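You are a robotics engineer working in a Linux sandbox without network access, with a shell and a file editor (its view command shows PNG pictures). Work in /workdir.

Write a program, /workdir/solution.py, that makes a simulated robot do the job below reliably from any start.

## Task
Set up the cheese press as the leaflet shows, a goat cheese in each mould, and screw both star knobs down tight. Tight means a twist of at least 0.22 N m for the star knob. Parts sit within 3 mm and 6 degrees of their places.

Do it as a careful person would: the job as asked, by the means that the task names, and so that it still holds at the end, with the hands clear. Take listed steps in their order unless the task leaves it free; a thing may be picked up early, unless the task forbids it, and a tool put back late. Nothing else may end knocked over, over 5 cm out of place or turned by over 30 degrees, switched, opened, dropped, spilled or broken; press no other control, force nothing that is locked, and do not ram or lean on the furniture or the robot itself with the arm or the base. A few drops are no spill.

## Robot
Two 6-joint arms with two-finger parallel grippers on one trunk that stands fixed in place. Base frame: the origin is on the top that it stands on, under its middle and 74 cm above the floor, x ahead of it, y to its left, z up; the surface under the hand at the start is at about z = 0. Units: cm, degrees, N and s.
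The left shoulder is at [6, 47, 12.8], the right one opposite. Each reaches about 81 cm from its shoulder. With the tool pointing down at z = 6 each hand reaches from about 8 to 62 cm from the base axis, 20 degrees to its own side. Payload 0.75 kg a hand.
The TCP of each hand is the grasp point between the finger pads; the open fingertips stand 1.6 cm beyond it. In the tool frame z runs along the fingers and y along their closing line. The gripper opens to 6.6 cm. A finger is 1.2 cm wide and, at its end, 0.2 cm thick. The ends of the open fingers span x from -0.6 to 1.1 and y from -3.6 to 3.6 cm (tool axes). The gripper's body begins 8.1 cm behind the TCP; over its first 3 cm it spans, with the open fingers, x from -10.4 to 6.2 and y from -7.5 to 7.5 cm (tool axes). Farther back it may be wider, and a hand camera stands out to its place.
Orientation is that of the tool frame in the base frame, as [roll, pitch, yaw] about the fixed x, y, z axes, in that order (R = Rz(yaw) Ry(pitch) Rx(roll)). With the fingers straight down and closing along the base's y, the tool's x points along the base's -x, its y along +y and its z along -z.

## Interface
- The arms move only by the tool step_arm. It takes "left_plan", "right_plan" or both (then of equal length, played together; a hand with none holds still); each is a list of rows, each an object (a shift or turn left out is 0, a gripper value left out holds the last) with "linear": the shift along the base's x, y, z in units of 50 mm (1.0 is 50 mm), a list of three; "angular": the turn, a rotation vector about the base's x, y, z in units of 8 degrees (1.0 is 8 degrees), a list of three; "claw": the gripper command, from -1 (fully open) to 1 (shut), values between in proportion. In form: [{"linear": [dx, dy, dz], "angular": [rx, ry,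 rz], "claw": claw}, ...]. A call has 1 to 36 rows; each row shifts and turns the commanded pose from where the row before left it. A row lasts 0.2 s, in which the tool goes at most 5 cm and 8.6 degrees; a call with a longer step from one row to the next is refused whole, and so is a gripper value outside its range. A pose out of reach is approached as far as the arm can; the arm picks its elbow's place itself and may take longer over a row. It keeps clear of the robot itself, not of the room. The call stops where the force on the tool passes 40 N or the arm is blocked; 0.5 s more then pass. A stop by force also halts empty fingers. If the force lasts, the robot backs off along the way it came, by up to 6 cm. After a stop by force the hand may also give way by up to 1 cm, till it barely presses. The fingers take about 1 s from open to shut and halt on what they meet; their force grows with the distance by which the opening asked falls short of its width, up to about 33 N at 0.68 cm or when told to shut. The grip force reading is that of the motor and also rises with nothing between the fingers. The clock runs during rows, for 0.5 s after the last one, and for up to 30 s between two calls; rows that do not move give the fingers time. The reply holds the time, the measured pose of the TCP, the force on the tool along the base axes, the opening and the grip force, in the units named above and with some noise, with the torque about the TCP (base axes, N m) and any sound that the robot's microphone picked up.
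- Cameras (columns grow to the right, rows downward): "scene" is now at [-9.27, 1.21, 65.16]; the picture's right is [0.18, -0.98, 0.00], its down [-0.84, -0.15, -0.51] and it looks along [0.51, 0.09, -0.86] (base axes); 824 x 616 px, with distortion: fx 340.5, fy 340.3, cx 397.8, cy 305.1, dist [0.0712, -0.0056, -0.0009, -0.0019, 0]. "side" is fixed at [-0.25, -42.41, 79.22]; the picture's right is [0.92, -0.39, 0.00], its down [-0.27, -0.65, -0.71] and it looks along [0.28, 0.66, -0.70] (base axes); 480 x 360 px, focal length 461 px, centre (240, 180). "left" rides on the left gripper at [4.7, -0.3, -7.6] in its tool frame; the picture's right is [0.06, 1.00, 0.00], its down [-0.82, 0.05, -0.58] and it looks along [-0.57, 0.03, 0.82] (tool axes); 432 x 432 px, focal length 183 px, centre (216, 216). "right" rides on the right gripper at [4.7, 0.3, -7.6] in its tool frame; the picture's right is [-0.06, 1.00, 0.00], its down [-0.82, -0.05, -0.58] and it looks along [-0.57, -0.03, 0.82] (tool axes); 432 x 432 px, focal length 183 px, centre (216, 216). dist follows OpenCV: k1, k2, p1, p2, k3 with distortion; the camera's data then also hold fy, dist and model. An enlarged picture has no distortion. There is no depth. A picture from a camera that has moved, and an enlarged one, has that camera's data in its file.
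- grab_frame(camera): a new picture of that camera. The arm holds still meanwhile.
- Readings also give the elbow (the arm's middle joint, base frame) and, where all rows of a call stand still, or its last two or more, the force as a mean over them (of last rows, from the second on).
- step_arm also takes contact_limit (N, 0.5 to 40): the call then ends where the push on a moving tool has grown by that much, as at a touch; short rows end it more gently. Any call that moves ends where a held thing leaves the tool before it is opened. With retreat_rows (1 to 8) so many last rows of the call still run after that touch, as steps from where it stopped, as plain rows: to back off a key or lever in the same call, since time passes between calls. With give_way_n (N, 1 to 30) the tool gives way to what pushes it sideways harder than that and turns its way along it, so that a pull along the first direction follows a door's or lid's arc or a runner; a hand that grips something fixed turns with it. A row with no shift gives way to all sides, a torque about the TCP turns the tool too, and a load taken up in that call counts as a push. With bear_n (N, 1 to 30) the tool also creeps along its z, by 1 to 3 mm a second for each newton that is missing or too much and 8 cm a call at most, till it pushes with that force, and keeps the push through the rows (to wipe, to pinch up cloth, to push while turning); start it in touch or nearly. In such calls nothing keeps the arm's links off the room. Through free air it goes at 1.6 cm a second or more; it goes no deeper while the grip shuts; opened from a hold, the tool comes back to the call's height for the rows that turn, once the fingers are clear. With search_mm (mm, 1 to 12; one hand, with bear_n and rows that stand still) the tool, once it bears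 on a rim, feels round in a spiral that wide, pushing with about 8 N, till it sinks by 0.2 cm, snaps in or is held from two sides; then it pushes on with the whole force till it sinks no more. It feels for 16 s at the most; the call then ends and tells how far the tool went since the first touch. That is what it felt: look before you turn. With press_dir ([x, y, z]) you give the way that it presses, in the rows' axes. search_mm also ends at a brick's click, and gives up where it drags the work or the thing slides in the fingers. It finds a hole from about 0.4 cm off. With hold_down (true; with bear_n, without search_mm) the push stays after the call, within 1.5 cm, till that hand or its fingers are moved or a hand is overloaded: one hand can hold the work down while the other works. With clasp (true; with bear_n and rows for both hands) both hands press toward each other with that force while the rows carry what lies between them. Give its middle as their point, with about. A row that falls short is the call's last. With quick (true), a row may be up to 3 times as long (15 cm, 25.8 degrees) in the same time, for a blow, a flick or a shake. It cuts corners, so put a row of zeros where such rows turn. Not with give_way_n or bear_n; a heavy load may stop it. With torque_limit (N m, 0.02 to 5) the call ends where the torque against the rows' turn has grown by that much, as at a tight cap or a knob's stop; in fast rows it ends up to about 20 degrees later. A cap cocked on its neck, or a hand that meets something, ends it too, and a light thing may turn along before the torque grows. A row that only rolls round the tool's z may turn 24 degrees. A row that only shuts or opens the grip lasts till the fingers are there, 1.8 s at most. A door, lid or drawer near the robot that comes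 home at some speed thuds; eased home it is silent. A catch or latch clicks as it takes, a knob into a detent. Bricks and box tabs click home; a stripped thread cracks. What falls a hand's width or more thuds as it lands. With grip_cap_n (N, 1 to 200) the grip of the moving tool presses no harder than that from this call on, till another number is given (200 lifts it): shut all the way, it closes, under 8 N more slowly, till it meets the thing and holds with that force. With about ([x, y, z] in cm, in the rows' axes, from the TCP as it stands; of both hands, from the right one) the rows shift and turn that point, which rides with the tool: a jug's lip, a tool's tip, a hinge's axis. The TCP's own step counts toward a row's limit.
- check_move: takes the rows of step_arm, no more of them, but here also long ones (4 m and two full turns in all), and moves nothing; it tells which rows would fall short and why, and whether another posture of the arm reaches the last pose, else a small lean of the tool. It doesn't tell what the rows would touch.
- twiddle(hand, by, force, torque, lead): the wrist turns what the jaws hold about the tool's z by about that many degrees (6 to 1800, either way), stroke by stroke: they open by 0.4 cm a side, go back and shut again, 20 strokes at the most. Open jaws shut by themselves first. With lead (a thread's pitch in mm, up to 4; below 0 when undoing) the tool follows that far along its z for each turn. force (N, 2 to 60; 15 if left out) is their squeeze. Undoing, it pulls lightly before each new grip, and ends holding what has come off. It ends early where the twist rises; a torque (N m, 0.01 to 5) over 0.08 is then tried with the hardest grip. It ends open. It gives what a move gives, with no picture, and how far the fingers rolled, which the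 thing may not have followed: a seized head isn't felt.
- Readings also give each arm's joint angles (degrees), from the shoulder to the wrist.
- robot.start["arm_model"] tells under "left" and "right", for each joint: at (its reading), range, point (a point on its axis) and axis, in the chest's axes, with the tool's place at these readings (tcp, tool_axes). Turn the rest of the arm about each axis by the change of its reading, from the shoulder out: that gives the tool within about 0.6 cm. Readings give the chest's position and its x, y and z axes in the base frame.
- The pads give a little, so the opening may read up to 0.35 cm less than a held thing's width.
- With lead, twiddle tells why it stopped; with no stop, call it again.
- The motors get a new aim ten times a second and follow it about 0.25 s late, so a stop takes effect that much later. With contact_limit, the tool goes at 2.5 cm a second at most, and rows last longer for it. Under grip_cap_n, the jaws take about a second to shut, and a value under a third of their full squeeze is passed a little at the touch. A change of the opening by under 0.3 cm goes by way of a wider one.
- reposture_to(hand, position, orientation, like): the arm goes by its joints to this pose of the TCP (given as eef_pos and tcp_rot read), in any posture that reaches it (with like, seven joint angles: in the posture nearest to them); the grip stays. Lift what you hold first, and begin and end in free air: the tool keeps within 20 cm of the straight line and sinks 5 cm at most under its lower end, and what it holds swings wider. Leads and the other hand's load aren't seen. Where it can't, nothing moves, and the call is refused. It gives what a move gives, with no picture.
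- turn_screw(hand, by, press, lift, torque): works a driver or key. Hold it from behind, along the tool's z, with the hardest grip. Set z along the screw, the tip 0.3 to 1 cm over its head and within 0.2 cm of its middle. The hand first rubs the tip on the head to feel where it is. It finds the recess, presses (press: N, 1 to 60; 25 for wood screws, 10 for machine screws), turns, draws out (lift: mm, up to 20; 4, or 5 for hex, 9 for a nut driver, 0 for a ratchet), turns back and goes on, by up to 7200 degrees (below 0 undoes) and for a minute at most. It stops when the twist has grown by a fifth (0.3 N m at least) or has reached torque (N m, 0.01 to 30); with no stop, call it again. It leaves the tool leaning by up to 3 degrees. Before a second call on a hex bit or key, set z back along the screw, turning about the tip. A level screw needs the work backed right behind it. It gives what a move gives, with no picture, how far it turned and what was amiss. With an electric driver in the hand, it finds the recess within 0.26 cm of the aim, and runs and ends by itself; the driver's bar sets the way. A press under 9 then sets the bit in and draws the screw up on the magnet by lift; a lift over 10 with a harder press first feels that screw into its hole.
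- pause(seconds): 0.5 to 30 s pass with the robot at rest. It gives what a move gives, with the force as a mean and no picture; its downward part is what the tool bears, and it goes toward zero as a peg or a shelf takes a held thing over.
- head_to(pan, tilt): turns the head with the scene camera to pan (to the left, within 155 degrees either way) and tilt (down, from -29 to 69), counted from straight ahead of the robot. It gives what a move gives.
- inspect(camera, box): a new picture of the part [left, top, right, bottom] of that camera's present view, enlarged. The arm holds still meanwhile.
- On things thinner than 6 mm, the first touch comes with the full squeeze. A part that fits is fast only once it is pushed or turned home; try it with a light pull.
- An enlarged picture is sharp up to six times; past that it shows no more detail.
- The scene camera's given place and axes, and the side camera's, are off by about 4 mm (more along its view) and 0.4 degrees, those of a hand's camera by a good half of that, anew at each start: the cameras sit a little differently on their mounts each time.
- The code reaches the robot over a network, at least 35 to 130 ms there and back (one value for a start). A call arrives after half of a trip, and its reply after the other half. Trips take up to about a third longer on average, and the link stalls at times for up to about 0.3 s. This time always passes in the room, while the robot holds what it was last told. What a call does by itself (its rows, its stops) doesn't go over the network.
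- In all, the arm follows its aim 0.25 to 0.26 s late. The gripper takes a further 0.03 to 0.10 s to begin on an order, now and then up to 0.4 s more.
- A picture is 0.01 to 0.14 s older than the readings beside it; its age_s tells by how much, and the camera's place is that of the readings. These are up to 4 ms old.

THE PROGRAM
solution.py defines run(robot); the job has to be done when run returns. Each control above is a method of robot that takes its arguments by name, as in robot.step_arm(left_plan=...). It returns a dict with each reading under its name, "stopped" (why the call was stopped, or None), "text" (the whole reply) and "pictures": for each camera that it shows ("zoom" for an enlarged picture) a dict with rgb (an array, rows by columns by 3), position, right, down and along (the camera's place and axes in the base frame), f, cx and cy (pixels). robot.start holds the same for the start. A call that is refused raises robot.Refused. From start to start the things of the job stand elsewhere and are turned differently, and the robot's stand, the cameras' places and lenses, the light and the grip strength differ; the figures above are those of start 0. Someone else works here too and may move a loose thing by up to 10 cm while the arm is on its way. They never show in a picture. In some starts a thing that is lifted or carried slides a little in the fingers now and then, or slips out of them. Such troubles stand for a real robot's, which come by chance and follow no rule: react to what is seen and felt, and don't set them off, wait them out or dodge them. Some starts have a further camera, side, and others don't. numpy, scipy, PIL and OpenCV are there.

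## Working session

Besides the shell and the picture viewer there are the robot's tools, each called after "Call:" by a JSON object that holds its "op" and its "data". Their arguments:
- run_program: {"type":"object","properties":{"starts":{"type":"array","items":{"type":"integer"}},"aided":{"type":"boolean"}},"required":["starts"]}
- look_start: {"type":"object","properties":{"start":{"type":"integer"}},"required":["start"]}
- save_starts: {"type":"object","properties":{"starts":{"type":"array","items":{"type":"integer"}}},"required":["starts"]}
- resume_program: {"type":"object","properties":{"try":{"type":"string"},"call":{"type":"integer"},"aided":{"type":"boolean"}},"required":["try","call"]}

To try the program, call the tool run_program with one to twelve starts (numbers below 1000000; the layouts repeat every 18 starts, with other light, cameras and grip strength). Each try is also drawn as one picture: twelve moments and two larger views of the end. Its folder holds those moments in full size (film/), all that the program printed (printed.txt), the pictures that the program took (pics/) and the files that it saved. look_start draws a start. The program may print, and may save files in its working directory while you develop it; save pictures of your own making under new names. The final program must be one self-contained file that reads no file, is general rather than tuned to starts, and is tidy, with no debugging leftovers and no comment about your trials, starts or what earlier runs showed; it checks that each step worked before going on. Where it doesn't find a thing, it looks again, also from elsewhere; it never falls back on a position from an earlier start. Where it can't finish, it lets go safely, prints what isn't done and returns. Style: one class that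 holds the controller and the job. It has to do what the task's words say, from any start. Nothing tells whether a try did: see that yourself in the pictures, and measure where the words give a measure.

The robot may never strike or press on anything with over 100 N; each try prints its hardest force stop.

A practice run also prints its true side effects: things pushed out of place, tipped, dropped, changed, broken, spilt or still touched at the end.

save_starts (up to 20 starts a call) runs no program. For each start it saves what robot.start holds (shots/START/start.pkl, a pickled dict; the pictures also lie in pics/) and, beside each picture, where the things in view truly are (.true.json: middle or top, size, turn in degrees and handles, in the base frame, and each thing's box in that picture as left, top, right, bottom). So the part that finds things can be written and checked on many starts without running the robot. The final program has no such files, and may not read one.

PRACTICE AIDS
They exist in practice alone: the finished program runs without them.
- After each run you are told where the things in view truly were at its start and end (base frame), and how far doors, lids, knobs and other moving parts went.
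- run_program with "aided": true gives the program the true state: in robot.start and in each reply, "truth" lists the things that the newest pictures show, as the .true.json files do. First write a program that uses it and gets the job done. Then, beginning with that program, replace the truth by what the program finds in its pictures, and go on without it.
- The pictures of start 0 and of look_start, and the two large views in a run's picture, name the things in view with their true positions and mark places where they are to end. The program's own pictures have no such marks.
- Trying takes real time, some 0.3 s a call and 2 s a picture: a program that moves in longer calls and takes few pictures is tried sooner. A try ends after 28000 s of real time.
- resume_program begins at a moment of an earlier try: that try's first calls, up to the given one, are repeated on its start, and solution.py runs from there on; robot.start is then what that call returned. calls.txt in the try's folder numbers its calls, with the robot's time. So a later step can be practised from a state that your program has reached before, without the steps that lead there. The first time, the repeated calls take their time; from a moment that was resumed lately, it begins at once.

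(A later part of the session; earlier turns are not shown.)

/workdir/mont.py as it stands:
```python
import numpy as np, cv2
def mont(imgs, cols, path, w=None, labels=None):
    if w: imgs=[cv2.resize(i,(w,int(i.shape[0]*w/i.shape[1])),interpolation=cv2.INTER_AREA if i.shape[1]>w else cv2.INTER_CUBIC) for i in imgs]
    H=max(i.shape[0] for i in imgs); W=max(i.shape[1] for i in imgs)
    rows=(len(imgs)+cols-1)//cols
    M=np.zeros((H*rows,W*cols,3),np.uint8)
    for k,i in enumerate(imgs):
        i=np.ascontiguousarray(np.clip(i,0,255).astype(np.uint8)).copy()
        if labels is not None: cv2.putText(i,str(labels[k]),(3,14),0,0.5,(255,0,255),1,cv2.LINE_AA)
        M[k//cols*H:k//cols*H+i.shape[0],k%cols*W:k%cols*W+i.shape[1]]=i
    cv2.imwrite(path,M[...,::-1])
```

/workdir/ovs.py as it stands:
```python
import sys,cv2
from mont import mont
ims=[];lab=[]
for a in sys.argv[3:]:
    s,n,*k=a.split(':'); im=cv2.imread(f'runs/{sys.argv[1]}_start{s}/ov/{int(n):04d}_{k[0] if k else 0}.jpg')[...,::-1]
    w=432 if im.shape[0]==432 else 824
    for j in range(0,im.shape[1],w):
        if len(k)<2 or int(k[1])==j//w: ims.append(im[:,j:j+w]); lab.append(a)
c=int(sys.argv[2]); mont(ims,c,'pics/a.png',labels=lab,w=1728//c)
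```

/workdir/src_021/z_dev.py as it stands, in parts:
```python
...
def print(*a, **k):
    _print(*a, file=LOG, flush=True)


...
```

```bash
cd /workdir && show(){ awk -v a=$2 -v b=$3 '($1+0>=a && $1+0<=b)' runs/021_start$1/log.txt | grep -vE "lower|steer" | cut -c1-190; echo; }; show 40 1330 1925; grep -n "step_arm: stopped" runs/021_start40/log.txt | cut -c1-260
```

```text
1337 1270   probe right 0.18 180 [-0.26  0.02 -0.4 ] rim -0.12
1338 1275     roll right by 296 to 165.0 [ 0.02 -0.01 -0.17] [-0.01 -0.   -1.  ] [1.3, 2.8, 10.8] [-0.28, 0.44, 0.03] 3.56
1340 1275     in hand [ 0.   -0.   -0.04  0.11  0.3  -0.05] 0.81 72
1340 1275   turned True depth 0.41
1342 1279     roll right by -297 to -131.5 [-0.1  -0.01 -0.27] [-0.01 -0.01 -1.  ] [0.6, 0.5, 1.5] [-0.23, 0.05, -0.03] 5.16
1344 1279    look right [-0.05 -0.03  0.36 -0.18  0.02 -0.17] [0.64] [0.12 0.06 0.   0.   0.   0.  ] *kno:0.86 col:0.38 col:0.96 spr:0.88 fol:0.17 mou:1.00 mou:1.00 bar:0.45 pla:0.96 bas:0.9
1348 1284   gripped knob 3.55 30.1
1349 1287     roll right by 301 to 164.5 [ 0.02  0.01 -0.09] [-0.01 -0.   -1.  ] [-1.6, -5.6, 1.0] [0.19, 0.27, 0.01] 3.55
1351 1291     roll right by -297 to -131.4 [ 0.07 -0.04 -0.28] [-0.01 -0.01 -1.  ] [-0.2, 1.6, 1.0] [-0.23, -0.01, 0.01] 5.15
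1353 1291    look right [-0.03 -0.01  0.01 -0.06  0.08 -0.03] [0.74] [ 0.    0.    0.    0.    0.   -0.29] *kno:0.86 col:0.45 col:0.92 spr:0.89 mou:1.00 mou:1.00 bar:0.55 pla:0.93 bas:0.92
1355 1294 ======== checkpoint knob
1355 1294 plan knob loose left cost 0.0 [29.64 10.8 ] yaw -54 [ 0.  0. -1.] 
1360 1311    look left [ 0.06 -0.02  0.16 -0.01 -0.09  0.11] [0.64] [ 0.04  0.15  0.    0.    0.   -1.71] *kno:0.90 pla:0.79 bas:0.71
1363 1313    look left [ 0.01  0.    0.    0.09 -0.04  0.06] [0.78] [ 0.   -0.01  0.    0.    0.    0.17] *kno:0.81 pla:0.44 bas:0.92
1370 1319   gripped knob 3.55 29.8
1373 1320     in hand [ 0.03  0.01  0.01  0.03 -0.09  0.03] 0.99 75
1375 1326     in hand [ 0.02  0.01  0.03  0.02  1.41 -0.  ] 0.78 36
1375 1326    look left [ 0.05 -0.36  0.21  0.14  0.1   0.13] [0.6] col:1.00 col:0.48 fol:0.33 mou:0.76 boa:1.00 bar:0.51 pla:0.55 bas:0.77
1378 1327     in hand [ 0.05 -0.   -0.06 -0.03  0.56 -0.02] 0.8 75
1378 1327    look left [ 0.02 -0.08 -0.12  0.51  0.05 -0.05] [0.63] col:0.95 col:0.55 fol:0.25 mou:0.75 boa:1.00 bar:0.51 pla:0.60 bas:0.59
1389 1336   probe left 0.45 90 [-0.07  0.42  0.15] rim 0.20
1396 1342   probe left 0 0 [-0.03 -0.02  0.16] rim 0.15
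1405 1349   probe left 0.18 180 [-0.23 -0.01  0.16] rim 0.16
1414 1356   probe left 0.18 120 [-0.21  0.06  0.17] rim 0.16
1423 1363   probe left 0.18 240 [-0.07 -0.19  0.16] rim 0.16
1431 1369   probe left 0.18 0 [ 0.16 -0.04  0.15] rim 0.16
1443 1378   probe left 0.18 60 [-0.01  0.14  0.15] rim 0.16
1456 1388   probe left 0.18 300 [ 0.07 -0.13  0.13] rim 0.15
1465 1395   probe left 0 0 [-0.01 -0.01  0.15] rim 0.15
1478 1405   probe left 0.34 0 [ 0.32 -0.03  0.14] rim 0.15
1489 1413   probe left 0.34 33 [0.18 0.17 0.15] rim 0.14
1502 1423   probe left 0.34 66 [0.09 0.24 0.11] rim 0.15
1514 1432   probe left 0.34 99 [-0.13  0.34  0.12] rim 0.14
1524 1440   probe left 0.34 132 [-0.28  0.19  0.15] rim 0.12
1534 1448   probe left 0.34 165 [-0.37 -0.04  0.08] rim 0.12
1544 1455   probe left 0.34 198 [-0.36 -0.13  0.14] rim 0.12
1555 1464   probe left 0.34 231 [-0.24 -0.28  0.17] rim 0.14
1565 1471   probe left 0.34 264 [-0.13 -0.3   0.15] rim 0.14
1573 1477   probe left 0.34 297 [ 0.13 -0.25  0.13] rim 0.15
1582 1484   probe left 0.34 330 [ 0.3  -0.31  0.15] rim 0.15
1583 1485 MISHAP the knob does not take the thread
1585 1489 lay aside knob [30. 16.] ['0.0', '0.0', '0.0', '0.0', '0.0', '0.0', '0.0', '0.0', '0.0', '0.0']
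1587 1494     in hand [-0.02  0.01  0.04 -0.13 -0.15  0.13] 1.0 36
1587 1494    look left [ 0.14 -0.33 -0.33 -0.07 -0.23  0.21] [0.54] pla:0.43 bas:0.65
1590 1495     in hand [ 0.    0.   -0.03 -0.15 -0.52  0.1 ] 1.0 75
1590 1495    look left [-0.02 -0.05 -0.08 -0.01 -0.04 -0.06] [0.63] bas:0.70
1598 1501     in hand [-0.03  0.01  0.06 -0.02  0.7   0.09] 0.89 76
1598 1501   sunk knob (0, 0, 0) z 0.0 left -0.13
1602 1503    look left [-0.   -0.02 -0.06  0.02 -0.02 -0.07] [0.83] [ 0.05 -0.1  -0.52 -0.68 -1.58  0.22] *kno:0.95 bas:0.93
1602 1503   examine knob False free 0.95 dz -0.52 tilt 1.7 seated 0.93 [0.06 0.08]
1605 1509    press [-0.15  0.2   0.    0.    0.    0.39] [ 0.    0.01 -0.01  0.    0.   -0.01] 0.84 0.89
1605 1509 survey {} bas(17.8,2.1):0.89 boa(26.0,35.3):0.68 kno(29.9,16.1):0.83
1606 1511 ======== checkpoint knob
1606 1511 plan knob loose left cost 0.0 [29.9  16.06] yaw -60 [ 0.  0. -1.] 
1609 1517    look left [-0.18  0.13  0.02  0.13  0.03 -0.15] [0.75] [-0.16  0.15  0.    0.    0.   -0.73] *kno:0.59 pla:0.63 bas:0.94
1612 1518    look left [ 0.08  0.03  0.35 -0.06 -0.32  0.02] [0.61] [ 0.18 -0.1   0.    0.    0.    0.49] *kno:0.92 bas:0.83
1621 1526   gripped knob 3.56 30.3
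1624 1527     in hand [ 0.    0.01 -0.08 -0.06 -0.05  0.03] 1.0 83
1626 1532     in hand [ 0.01  0.01  0.03 -0.04  1.27  0.06] 0.85 39
1626 1532    look left [ 0.09 -0.23  0.    0.34  0.08  0.01] [0.67] col:1.00 col:0.74 mou:0.83 boa:1.00 bar:0.42 pla:0.54 bas:0.64
1629 1534     in hand [ 0.04  0.   -0.06 -0.12  0.09  0.07] 0.83 80
1629 1534    look left [ 0.03 -0.02 -0.06  0.18  0.09  0.09] [0.67] col:0.98 col:0.57 fol:0.17 mou:0.84 boa:0.93 bar:0.46 pla:0.64 bas:0.66
1639 1542   probe left 0.45 90 [-0.04  0.43 -0.  ] rim 0.20
1647 1548   probe left 0 0 [ 0.   -0.04  0.02] rim -0.00
1657 1556   probe left 0.18 180 [-0.2  -0.04 -0.29] rim 0.01
1658 1562     roll left by -298 to -164.3 [ 0.12 -0.03 -0.1 ] [ 0.01  0.01 -1.  ] [0.5, -0.5, 0.5] [-0.16, 0.15, 0.04] 3.56
1660 1562     in hand [-0.03 -0.   -0.04  0.08 -1.16 -0.01] 0.79 80
1660 1562   turned True depth 0.36
1662 1566     roll left by 297 to 131.6 [-0.05  0.09 -0.24] [ 0.02  0.02 -1.  ] [-0.5, 3.1, -0.5] [-0.16, 0.04, 0.03] 5.16
1664 1566    look left [-0.01 -0.11  0.25  0.11  0.1   0.25] [0.67] [-0.08 -0.26  0.    0.    0.    0.62] *kno:0.79 spr:1.00 col:0.83 col:0.21 fol:0.54 mou:0.67 boa:0.99 bar:0.52 pla:0.52 ba
1668 1571   gripped knob 3.56 29.6
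1669 1574     roll left by -301 to -164.4 [ 0.09  0.01 -0.14] [ 0.  0. -1.] [0.7, -1.2, 1.2] [-0.13, 0.31, 0.04] 3.56
1671 1578     roll left by 297 to 131.5 [-0.18  0.04 -0.11] [-0.    0.01 -1.  ] [0.5, 1.4, -0.2] [-0.03, 0.08, 0.0] 5.16
1673 1578    look left [-0.03 -0.04  0.01  0.08 -0.11  0.07] [0.63] [-0.07 -0.05  0.    0.    0.   -0.39] *kno:0.58 spr:1.00 col:0.87 col:0.25 fol:0.85 mou:0.65 boa:1.00 bar:0.53 pla:0.57 ba
1675 1581 ======== checkpoint tighten
1678 1584     roll left by 0 to 132.0 [-0.01  0.01  0.  ] [-0.   -0.01 -1.  ] [2.7, -7.1, 3.4] [0.24, 0.0, -0.05] 5.16
1680 1584    look left [ 0.01 -0.07  0.03 -0.01 -0.01 -0.02] [0.72] [0.04 0.07 0.   0.   0.   0.38] *kno:0.88 col:0.97 fol:0.33 mou:0.81 boa:1.00 bar:0.55 pla:0.64 bas:0.77
1685 1598     roll right by 0 to -132.3 [0.   0.06 0.02] [ 0. -0. -1.] [-2.7, -8.1, -4.8] [0.02, -0.02, 0.02] 5.15
1687 1598    look right [ 0.02 -0.03  0.04 -0.14  0.21 -0.12] [0.72] [0.01 0.05 0.   0.   0.   0.19] *kno:0.86 col:0.95 spr:0.58 fol:0.25 mou:1.00 mou:1.00 mou:1.00 bar:0.40 pla:0.90 bas:0.8
1691 1602 ======== checkpoint tighten
1695 1606   gripped knob 3.55 30.3
1697 1608   gripped knob 3.55 30.3
1698 1612     roll left by -300 to -164.0 [-0.17 -0.01 -0.02] [-0.    0.01 -1.  ] [0.5, -2.6, -0.4] [0.31, 0.13, 0.04] 3.55
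1698 1612   knob left turns 2.49 0
1699 1615     roll right by 300 to 164.6 [-0.07 -0.   -0.12] [ 0.  0. -1.] [-0.1, 0.9, 1.7] [-0.26, 0.25, 0.0] 3.55
1699 1615   knob right turns 2.49 0
1703 1621     roll left by 297 to 131.7 [ 0.04 -0.04  0.14] [ 0.  0. -1.] [0.6, -2.1, -2.3] [-0.04, -0.03, 0.01] 5.15
1705 1621    look left [-0.   -0.08  0.08  0.03  0.11  0.12] [0.7] [ 0.01 -0.03  0.    0.    0.    0.25] *kno:0.79 spr:1.00 col:0.91 col:0.05 fol:0.46 mou:0.77 boa:1.00 bar:0.63 pla:0.65 bas
1707 1626     roll right by -297 to -131.3 [ 0.04 -0.19 -0.09] [ 0.01 -0.01 -1.  ] [-0.3, -1.9, -1.1] [-0.22, 0.08, -0.02] 5.15
1709 1626    look right [ 0.   -0.05  0.02 -0.1   0.19 -0.04] [0.76] [0.01 0.02 0.   0.   0.   0.53] *kno:0.84 col:0.17 col:0.98 spr:0.21 mou:1.00 mou:1.00 bar:0.55 pla:0.97 bas:0.89
1710 1627 ======== checkpoint tighten
1713 1630   gripped knob 3.55 29.8
1717 1634   gripped knob 3.56 29.9
1718 1638     roll left by -302 to -163.5 [-0.12  0.02 -0.02] [-0.  0. -1.] [-0.1, -1.1, -5.0] [0.09, 0.12, 0.18] 3.55
1718 1638   knob left turns 3.32 0
1719 1642     roll right by 301 to 164.0 [-0.29 -0.04 -0.06] [-0.01 -0.   -1.  ] [-0.1, 4.7, -0.5] [-0.27, 0.21, 0.06] 3.56
1719 1642   knob right turns 3.33 0
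1723 1647     roll left by 297 to 131.5 [ 0.13 -0.01  0.08] [ 0. -0. -1.] [-0.1, -1.3, -2.8] [-0.17, 0.03, 0.0] 5.15
1725 1647    look left [ 0.07  0.1   0.03 -0.02  0.    0.13] [0.65] [ 0.02  0.04  0.    0.    0.   -1.2 ] *kno:0.85 col:0.91 col:0.00 fol:0.33 mou:0.69 boa:1.00 bar:0.50 pla:0.61 bas:0.66
1727 1652     roll right by -297 to -131.1 [ 0.15 -0.03  0.22] [-0.   -0.01 -1.  ] [1.4, 6.2, 3.1] [-0.23, 0.1, -0.02] 5.16
1729 1652    look right [ 0.12  0.1   0.03  0.09 -0.18  0.15] [0.78] [-0.12 -0.    0.    0.    0.    0.31] *kno:0.86 col:0.32 col:0.98 spr:0.28 mou:0.92 mou:1.00 mou:0.93 bar:0.58 pla:0.92 b
1730 1653 ======== checkpoint tighten
1734 1657   gripped knob 3.55 30.2
1737 1660   gripped knob 3.55 30.4
1738 1662     roll left by -300 to 86.4 [ 0.12  0.08 -0.03] [-0. -0. -1.] [0.7, -0.2, -0.5] [-0.08, -0.05, -0.34] 3.56
1738 1662   knob left turns 3.46 0
1738 1662 MISHAP a knob does not come tight
1748 1686    press [-0.21  0.02  0.    0.    0.   -1.03] [ 0.01  0.   -0.01  0.    0.    0.  ] 0.83 0.92
1748 1686 survey {} bas(17.6,2.1):0.92 boa(26.0,35.3):0.71
1749 1687 ======== checkpoint tighten
1752 1696     roll left by -0 to 131.9 [-0.   -0.03 -0.  ] [ 0.    0.01 -1.  ] [-1.8, 4.5, -2.3] [0.16, -0.04, 0.01] 5.15
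1754 1696    look left [-0.04 -0.05  0.02  0.02  0.01 -0.18] [0.69] [-0.02  0.03  0.    0.    0.    2.32] *kno:0.85 col:0.93 col:0.00 fol:0.46 mou:0.71 boa:1.00 bar:0.54 pla:0.61 bas:0.70
1760 1711     roll right by -0 to -132.2 [0.   0.01 0.  ] [ 0. -0. -1.] [-1.2, -4.4, -2.3] [-0.15, -0.01, -0.01] 5.15
1762 1711    look right [-0.17  0.01  0.04 -0.13  0.07 -0.14] [0.81] [-0.01  0.04  0.    0.    0.    1.31] *kno:0.85 col:0.90 mou:1.00 mou:0.95 mou:0.98 bar:0.50 pla:0.96 bas:0.63
1765 1714 ======== checkpoint tighten
1768 1717   gripped knob 3.55 29.8
1770 1720   gripped knob 3.55 29.6
1771 1721     roll left by -313 to 101.0 [-0.    0.02 -0.01] [-0. -0. -1.] [1.1, -1.9, 3.1] [0.02, 0.12, -0.47] 3.56
1771 1721   knob left turns 3.59 0
1771 1721 MISHAP a knob does not come tight
1781 1745    press [ 0.   -0.    0.    0.    0.    0.01] [ 0.01  0.   -0.01  0.    0.   -0.  ] 0.84 0.92
1781 1745 survey {} bas(17.6,2.1):0.92 boa(26.0,35.3):0.64
1782 1747 ======== checkpoint tighten
1785 1756     roll left by -0 to 132.1 [ 0.01 -0.01  0.01] [ 0.    0.01 -1.  ] [-1.9, 5.6, -3.1] [0.12, -0.03, 0.0] 5.15
1787 1756    look left [ 0.01 -0.03  0.02 -0.    0.05 -0.07] [0.71] [ 0.03 -0.01  0.    0.    0.    1.44] *kno:0.85 col:0.95 col:0.08 fol:0.46 mou:0.72 boa:1.00 bar:0.52 pla:0.56 bas:0.72
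1793 1771     roll right by 0 to -132.3 [0.01 0.01 0.01] [-0.  0. -1.] [-2.9, -6.7, -2.6] [-0.23, 0.05, 0.03] 5.15
1795 1771    look right [ 0.    0.03 -0.   -0.06 -0.03  0.03] [0.81] [-0.    0.01  0.    0.    0.    0.01] *kno:0.86 col:0.90 mou:1.00 mou:1.00 mou:1.00 bar:0.45 pla:0.92 bas:0.65
1797 1773 ======== checkpoint tighten
1799 1776   gripped knob 3.56 30.0
1801 1779   gripped knob 3.55 30.4
1802 1780     roll left by -268 to 95.0 [-0.  0. -0.] [-0.    0.01 -1.  ] [-0.5, 1.4, -1.3] [-0.08, -0.02, -0.01] 3.55
1802 1780   knob left turns 3.61 0
1802 1780 MISHAP a knob does not come tight
1812 1804    press [-0.01 -0.    0.    0.    0.    0.01] [ 0.   -0.01 -0.01  0.    0.    0.02] 0.83 0.9
1812 1804 survey {} bas(17.6,2.1):0.90 boa(26.0,35.3):0.74
1813 1806 ======== checkpoint tighten
1816 1814     roll left by -1 to 131.7 [-0.   -0.03 -0.  ] [ 0.  0. -1.] [-1.6, 6.0, -3.2] [0.11, -0.08, 0.01] 5.15
1818 1814    look left [ 0.11 -0.01  0.07  0.02  0.12 -0.02] [0.64] [0.11 0.02 0.   0.   0.   1.26] *kno:0.86 col:0.95 col:0.06 fol:0.50 mou:0.77 boa:1.00 bar:0.44 pla:0.44 bas:0.92
1823 1830     roll right by 0 to -132.1 [-0.    0.01  0.01] [ 0. -0. -1.] [-2.1, -7.2, -4.2] [0.01, -0.04, 0.02] 5.22
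1825 1830    look right [ 0.   -0.05  0.08  0.14  0.07 -0.07] [0.74] [-0.03 -0.03  0.    0.    0.   -0.2 ] *kno:0.88 col:0.20 col:0.86 mou:0.81 mou:1.00 mou:1.00 bar:0.41 pla:0.86 bas:0.56
1827 1832 ======== checkpoint tighten
1830 1836   gripped knob 3.55 29.1
1832 1839   gripped knob 3.55 30.2
1833 1842     roll left by -321 to -164.3 [-0.    0.   -0.06] [ 0.   -0.01 -1.  ] [2.0, -2.2, -0.5] [-0.09, 0.35, 0.04] 3.55
1833 1842   knob left turns 4.50 0
1834 1846     roll right by 301 to 164.1 [ 0.03 -0.02 -0.14] [-0.   -0.01 -1.  ] [1.6, 3.2, 5.4] [-0.24, 0.27, 0.04] 3.55
1834 1846   knob right turns 4.16 0
1838 1851     roll left by 297 to 131.2 [-0.15 -0.09 -0.02] [-0.01 -0.   -1.  ] [0.7, -3.7, 2.2] [0.17, 0.07, -0.03] 5.15
1840 1851    look left [ 0.05 -0.01  0.04 -0.02  0.06 -0.02] [0.69] [ 0.06  0.13  0.    0.    0.   -1.42] *kno:0.39 spr:0.86 col:0.96 col:0.19 mou:0.63 boa:1.00 bar:0.43 pla:0.55 bas:0.95
1842 1856     roll right by -297 to -131.3 [-0.17  0.04 -0.05] [-0.   -0.02 -1.  ] [0.9, 4.3, 2.1] [-0.22, 0.13, -0.01] 5.15
1844 1856    look right [-0.02 -0.04 -0.04  0.05  0.13 -0.12] [0.8] [0.05 0.02 0.   0.   0.   0.41] *kno:0.86 col:0.00 col:1.00 spr:0.19 mou:1.00 mou:1.00 bar:0.64 pla:0.95 bas:0.76
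1845 1858 ======== checkpoint tighten
1848 1861   gripped knob 3.56 29.8
1852 1865   gripped knob 3.55 30.3
1853 1868     roll left by -301 to -164.1 [ 0.    0.01 -0.11] [ 0.    0.01 -1.  ] [-0.8, 4.9, 0.5] [-0.34, 0.16, -0.01] 3.56
1853 1868   knob left turns 5.33 0
1854 1871     roll right by 301 to 164.3 [-0.09  0.05 -0.11] [-0.01 -0.01 -1.  ] [-0.1, -0.3, 0.6] [-0.35, 0.3, 0.01] 3.55
1854 1871   knob right turns 4.99 0
1858 1877     roll left by 297 to 131.5 [ 0.01 -0.18 -0.12] [-0.01  0.01 -1.  ] [3.3, -7.0, 2.7] [0.19, 0.11, 0.0] 5.16
1860 1877    look left [-0.    0.    0.01  0.01  0.03  0.03] [0.71] [0.02 0.   0.   0.   0.   0.35] *kno:0.71 spr:0.94 col:0.98 col:0.23 mou:0.76 boa:1.00 bar:0.33 pla:0.76 bas:0.88
1862 1882     roll right by -297 to -131.4 [0.09 0.03 0.02] [ 0.   -0.01 -1.  ] [0.1, -1.6, -0.5] [-0.15, -0.01, 0.0] 5.15
1864 1882    look right [-0.03  0.01  0.04 -0.01 -0.01 -0.09] [0.79] [-0.03  0.    0.    0.    0.    0.42] *kno:0.87 col:0.30 col:0.95 spr:0.19 mou:1.00 mou:1.00 bar:0.66 pla:0.88 bas:0.68
1865 1883 ======== checkpoint tighten
1869 1887   gripped knob 3.56 29.8
1873 1891   gripped knob 3.56 30.0
1874 1896     roll left by -300 to -113.9 [ 0.32  0.03 -0.08] [ 0.    0.01 -1.  ] [1.6, -1.3, 4.7] [-0.09, 0.05, -0.09] 3.46
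1874 1896   knob left turns 6.03 1
1875 1903     roll right by 302 to 163.9 [-0.09  0.05 -0.1 ] [-0.01 -0.01 -1.  ] [2.0, 5.0, 2.4] [-0.31, 0.53, 0.16] 3.56
1875 1903   knob right turns 5.83 0
1879 1908     roll left by 245 to 131.2 [-0.11  0.06  0.05] [-0.01  0.03 -1.  ] [0.3, -0.9, 0.7] [0.2, 0.0, 0.0] 5.16
1881 1908    look left [-0.15 -0.04  0.    0.01 -0.01  0.07] [0.6] [-0.02  0.11  0.    0.    0.    8.8 ] *kno:0.42 spr:0.88 col:0.98 col:0.18 mou:0.79 boa:0.99 bar:0.34 pla:0.60 bas:0.91
1883 1913     roll right by -297 to -131.5 [ 0.07 -0.06  0.03] [-0.   -0.01 -1.  ] [1.2, 1.9, 1.7] [-0.23, 0.03, -0.01] 5.15
1885 1913    look right [ 0.   -0.01  0.   -0.02 -0.02  0.19] [0.82] [-0.03 -0.01  0.    0.    0.    0.29] *kno:0.87 col:0.09 col:0.98 spr:0.12 mou:1.00 mou:0.97 bar:0.66 pla:0.88 bas:0.53
1886 1914 ======== checkpoint tighten
1889 1918   gripped knob 3.46 30.2
1893 1922   gripped knob 3.55 30.1
1894 1924     roll left by -291 to 115.7 [0.02 0.01 0.  ] [ 0.  0. -1.] [0.1, -1.0, 2.7] [0.29, -0.01, -0.06] 3.46
1894 1924   knob left turns 6.05 2
1895 1927     roll right by 301 to -66.6 [-0.12  0.08 -0.03] [ 0.   -0.01 -1.  ] [-0.7, 1.5, 1.5] [0.13, -0.13, -0.17] 3.54
1895 1927   knob right turns 6.02 1
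1899 1930     roll left by 16 to 131.6 [0.03 0.01 0.  ] [ 0.  0. -1.] [0.5, -0.7, 1.4] [0.13, 0.1, -0.03] 5.16
1901 1930    look left [ 0.03 -0.02  0.02 -0.   -0.08 -0.02] [0.59] [-0.01 -0.01  0.    0.    0.   15.58] *kno:0.76 spr:1.00 col:0.95 col:0.21 mou:0.72 boa:1.00 bar:0.32 pla:0.57 bas:0.84
1903 1933     roll right by -64 to -132.2 [-0.03 -0.14  0.04] [-0.01 -0.01 -1.  ] [-2.0, -9.2, -3.9] [0.27, -0.11, 0.02] 5.24
1905 1933    look right [-0.06 -0.01  0.01 -0.01 -0.01  0.03] [0.71] [-0.03  0.01  0.    0.    0.    6.49] *kno:0.83 col:0.37 col:0.95 spr:0.12 mou:1.00 mou:1.00 bar:0.69 pla:0.91 bas:0.58
1906 1934 ======== checkpoint tighten
1910 1938   gripped knob 3.55 29.8
1913 1942   gripped knob 3.56 29.8
1914 1943     roll right by 298 to -128.5 [ 0.05  0.02 -0.  ] [ 0.    0.01 -1.  ] [0.4, 1.3, 0.8] [0.07, -0.11, -0.17] 3.55
1914 1943   knob right turns 6.03 2

1301:     <1738 step_arm: stopped in row 3 (left hand): the torque grew by the amount asked; the commanded pose is now the measured one>
1320:     <1771 step_arm: stopped in row 3 (left hand): the torque grew by the amount asked; the commanded pose is now the measured one>
1339:     <1802 step_arm: stopped in row 3 (left hand): the torque grew by the amount asked; the commanded pose is now the measured one>
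1384:     <1874 step_arm: stopped in row 24 (left hand): the torque grew by the amount asked; the commanded pose is now the measured one>
1398:     <1894 step_arm: stopped in row 6 (left hand): the torque grew by the amount asked; the commanded pose is now the measured one>
1401:     <1895 step_arm: stopped in row 7 (right hand): the torque grew by the amount asked; the commanded pose is now the measured one>
1413:     <1914 step_arm: stopped in row 4 (right hand): the torque grew by the amount asked; the commanded pose is now the measured one>
```

```bash
cd /workdir && python3 ovs.py 021 2 40:1378 40:1629 40:1725 40:1754 40:1818 40:1901 && python3 -c "
from PIL import Image; print(Image.open('pics/a.png').size)"; cat t42.py
```

```text
(1728, 5184)
from t39 import *
import sys
mode=sys.argv[1]
if mode=='crease': SHAPES['collar']=[disc(1.39, 0, 0.75, bevel=0.05), ring(0.45, 0.75)]
if mode=='ring': SHAPES['collar']=[disc(1.39, 0, 0.75, bevel=0.05, creases=False), ring(0.45, 0.75), ring(1.36,0.75,sign=1)]
ims=[]
for s in (18,19,21,22,23,24,26,27,28,32):
    run=f'018_start{s}'; L=open(f'runs/{run}/log.txt').read().split('\n')
    for i,l in enumerate(L):
        if 'knob on the rod' in l:
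            roll=L[i+1]; name=roll.split()[3]; dz=[float(x) for x in re.search(r'\[(.*?)\]',roll).group(1).split()]
            lk=[m for m in L[:i] if ' look ' in m][-1]; n=int(lk.split()[0])
            low=[m for m in L[:i] if ' lower ' in m][-1]; low=np.array([float(x) for x in re.search(r'\[(.*?)\]',low).group(1).split()])
            vs,ps,a=hv(run,n,1 if os.path.exists(f"runs/{run}/ov/{n:04d}_1.pkl") else 0,name); base=[p for p in ps if p.kind=='base'][0]
            eye=vs[0].T[:3,3]
            rod=min(put(base.T,[(k*13.5,0,0) for k in(-1,1)]),key=lambda r:norm((r-eye)[:2]))
            top=max([p for p in ps if p.kind=='collar' and norm((p.T[:3,3]-rod)[:2])<1],key=lambda p:p.T[2,3])
            tool=vs[0].T@inv(a['mount']); R=tool[:3,:3]
            held=new_part('knob',tool@inv(a['grip']))
            for v in vs: cover(v,clouds_of([held]))
            c=new_part('collar',pose((*rod[:2],top.T[2,3]))); oth=[p for p in ps if p is not top]+[c]
            settle_on(vs[1:],c,oth,0.3)
            fit(vs[1:],[(c,spread((.3,.3,0),0))],oth,reaches=(4,3,2))
            c2=new_part('collar',c.T); fit(vs[1:],[(c2,spread(.3,0))],oth[:-1]+[c2],reaches=(4,3,2))
            f=lambda d:(R.T@np.r_[d[:2],0])[:2]
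            miss=f(c.T[:3,3]-rod)-f(low)
            print(s,name[0],'OK ' if dz[2]<-.06 else 'NO ','dz %.2f'%dz[2],'seen',f(c.T[:3,3]-rod),'%.2f'%c.score,'free',f(c2.T[:3,3]-rod),'%.2f'%(c2.T[2,3]-top.T[2,3]),'%.2f'%c2.score,'miss',miss,'%.2f'%norm(miss))
            u,v=project(vs[1],c.T[:3,3]).astype(int); ims.append(cv2.resize(overlay(vs[1],[c2])[v-70:v+70,u-70:u+70],None,fx=2,fy=2))
mont(ims,6,'pics/a.png',w=280)
```

View /workdir/pics/a.png

```text
read_image /workdir/pics/a.png failed: ret.returncode=1, ret.stderr=b'convert: the picture is 1728x5184 pixels; each side may be at most 4096\n'
```

```bash
cd /workdir && cat ovs.py; cat t39.py; python3 -c "
from PIL import Image; im=Image.open('pics/a.png'); im.resize((im.width*2//5,im.height*2//5)).save('pics/a2.png')"
```

```text
import sys,cv2
from mont import mont
ims=[];lab=[]
for a in sys.argv[3:]:
    s,n,*k=a.split(':'); im=cv2.imread(f'runs/{sys.argv[1]}_start{s}/ov/{int(n):04d}_{k[0] if k else 0}.jpg')[...,::-1]
    w=432 if im.shape[0]==432 else 824
    for j in range(0,im.shape[1],w):
        if len(k)<2 or int(k[1])==j//w: ims.append(im[:,j:j+w]); lab.append(a)
c=int(sys.argv[2]); mont(ims,c,'pics/a.png',labels=lab,w=1728//c)
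from t32 import *
import re
def hv(run,n,k,name):
    vs,ps,o=load(run,n,k); a=[a for a in o['arms'] if a['name']==name][0]
    for v in vs:
        T=v.T; v.T=a['mount']; mask_hand(v,a['opening']); v.T=T
    return vs,ps,a
if __name__=='__main__':
  rows=[]
  for s in (18,19,21,23,26,28):
    run=f'018_start{s}'; L=open(f'runs/{run}/log.txt').read().split('\n'); turns={}
    for i,l in enumerate(L):
        if 'MISHAP a knob' in l: break
        m=re.search(r'roll (\w+) by (-?\d+)',l)
        if m and (int(m.group(2))>0)==(m.group(1)=='right') and abs(int(m.group(2)))>200: turns[m.group(1)]=turns.get(m.group(1),0)+abs(int(m.group(2)))/360
        if ' look ' in l and '*kno' in l and 'roll' in L[i-1]:
            n=int(l.split()[0]); name=l.split()[3]
            vs,ps,a=hv(run,n,0,name); knob=ps[-1]; marks=ps[:-1]; base=[p for p in ps if p.kind=='base'][0]
            rod=min(put(base.T,[(k*13.5,0,0) for k in(-1,1)]),key=lambda r:norm((r-knob.T[:3,3])[:2]))
            cols=[p for p in marks if p.kind in('collar','spring') and norm((p.T[:3,3]-rod)[:2])<1]
            for p in cols: p.T=pose((*rod[:2],p.T[2,3]))
            T0=vs[0].T
            fit(vs,[(p,on_table(p.kind,.03 if p.kind!='base' else 0)) for p in marks],ps,spread(.3,.3),(4,3,2,2))
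            fit(vs,[(knob,spread(.5,(0,0,3)))],ps,reaches=(5,4,3,2))
            d=(rod-vs[0].T[:3,3])[:2]; d/=norm(d); off=(knob.T[:3,3]-rod)[:2]
            rows.append((name=='left',turns.get(name,0),off@d,off@(-d[1],d[0]),knob.T[2,3]-(18.6-.125*turns.get(name,0)),vs[0].T[2,3]-T0[2,3],knob.score,vs[0].T[2,3]-knob.T[2,3],norm((rod-vs[0].T[:3,3])[:2])))
            print(s,n,np.array(rows[-1]))
  R=np.array(rows)
  for k in(0,1): print(np.median(R[R[:,0]==k],0),R[R[:,0]==k].std(0))
```

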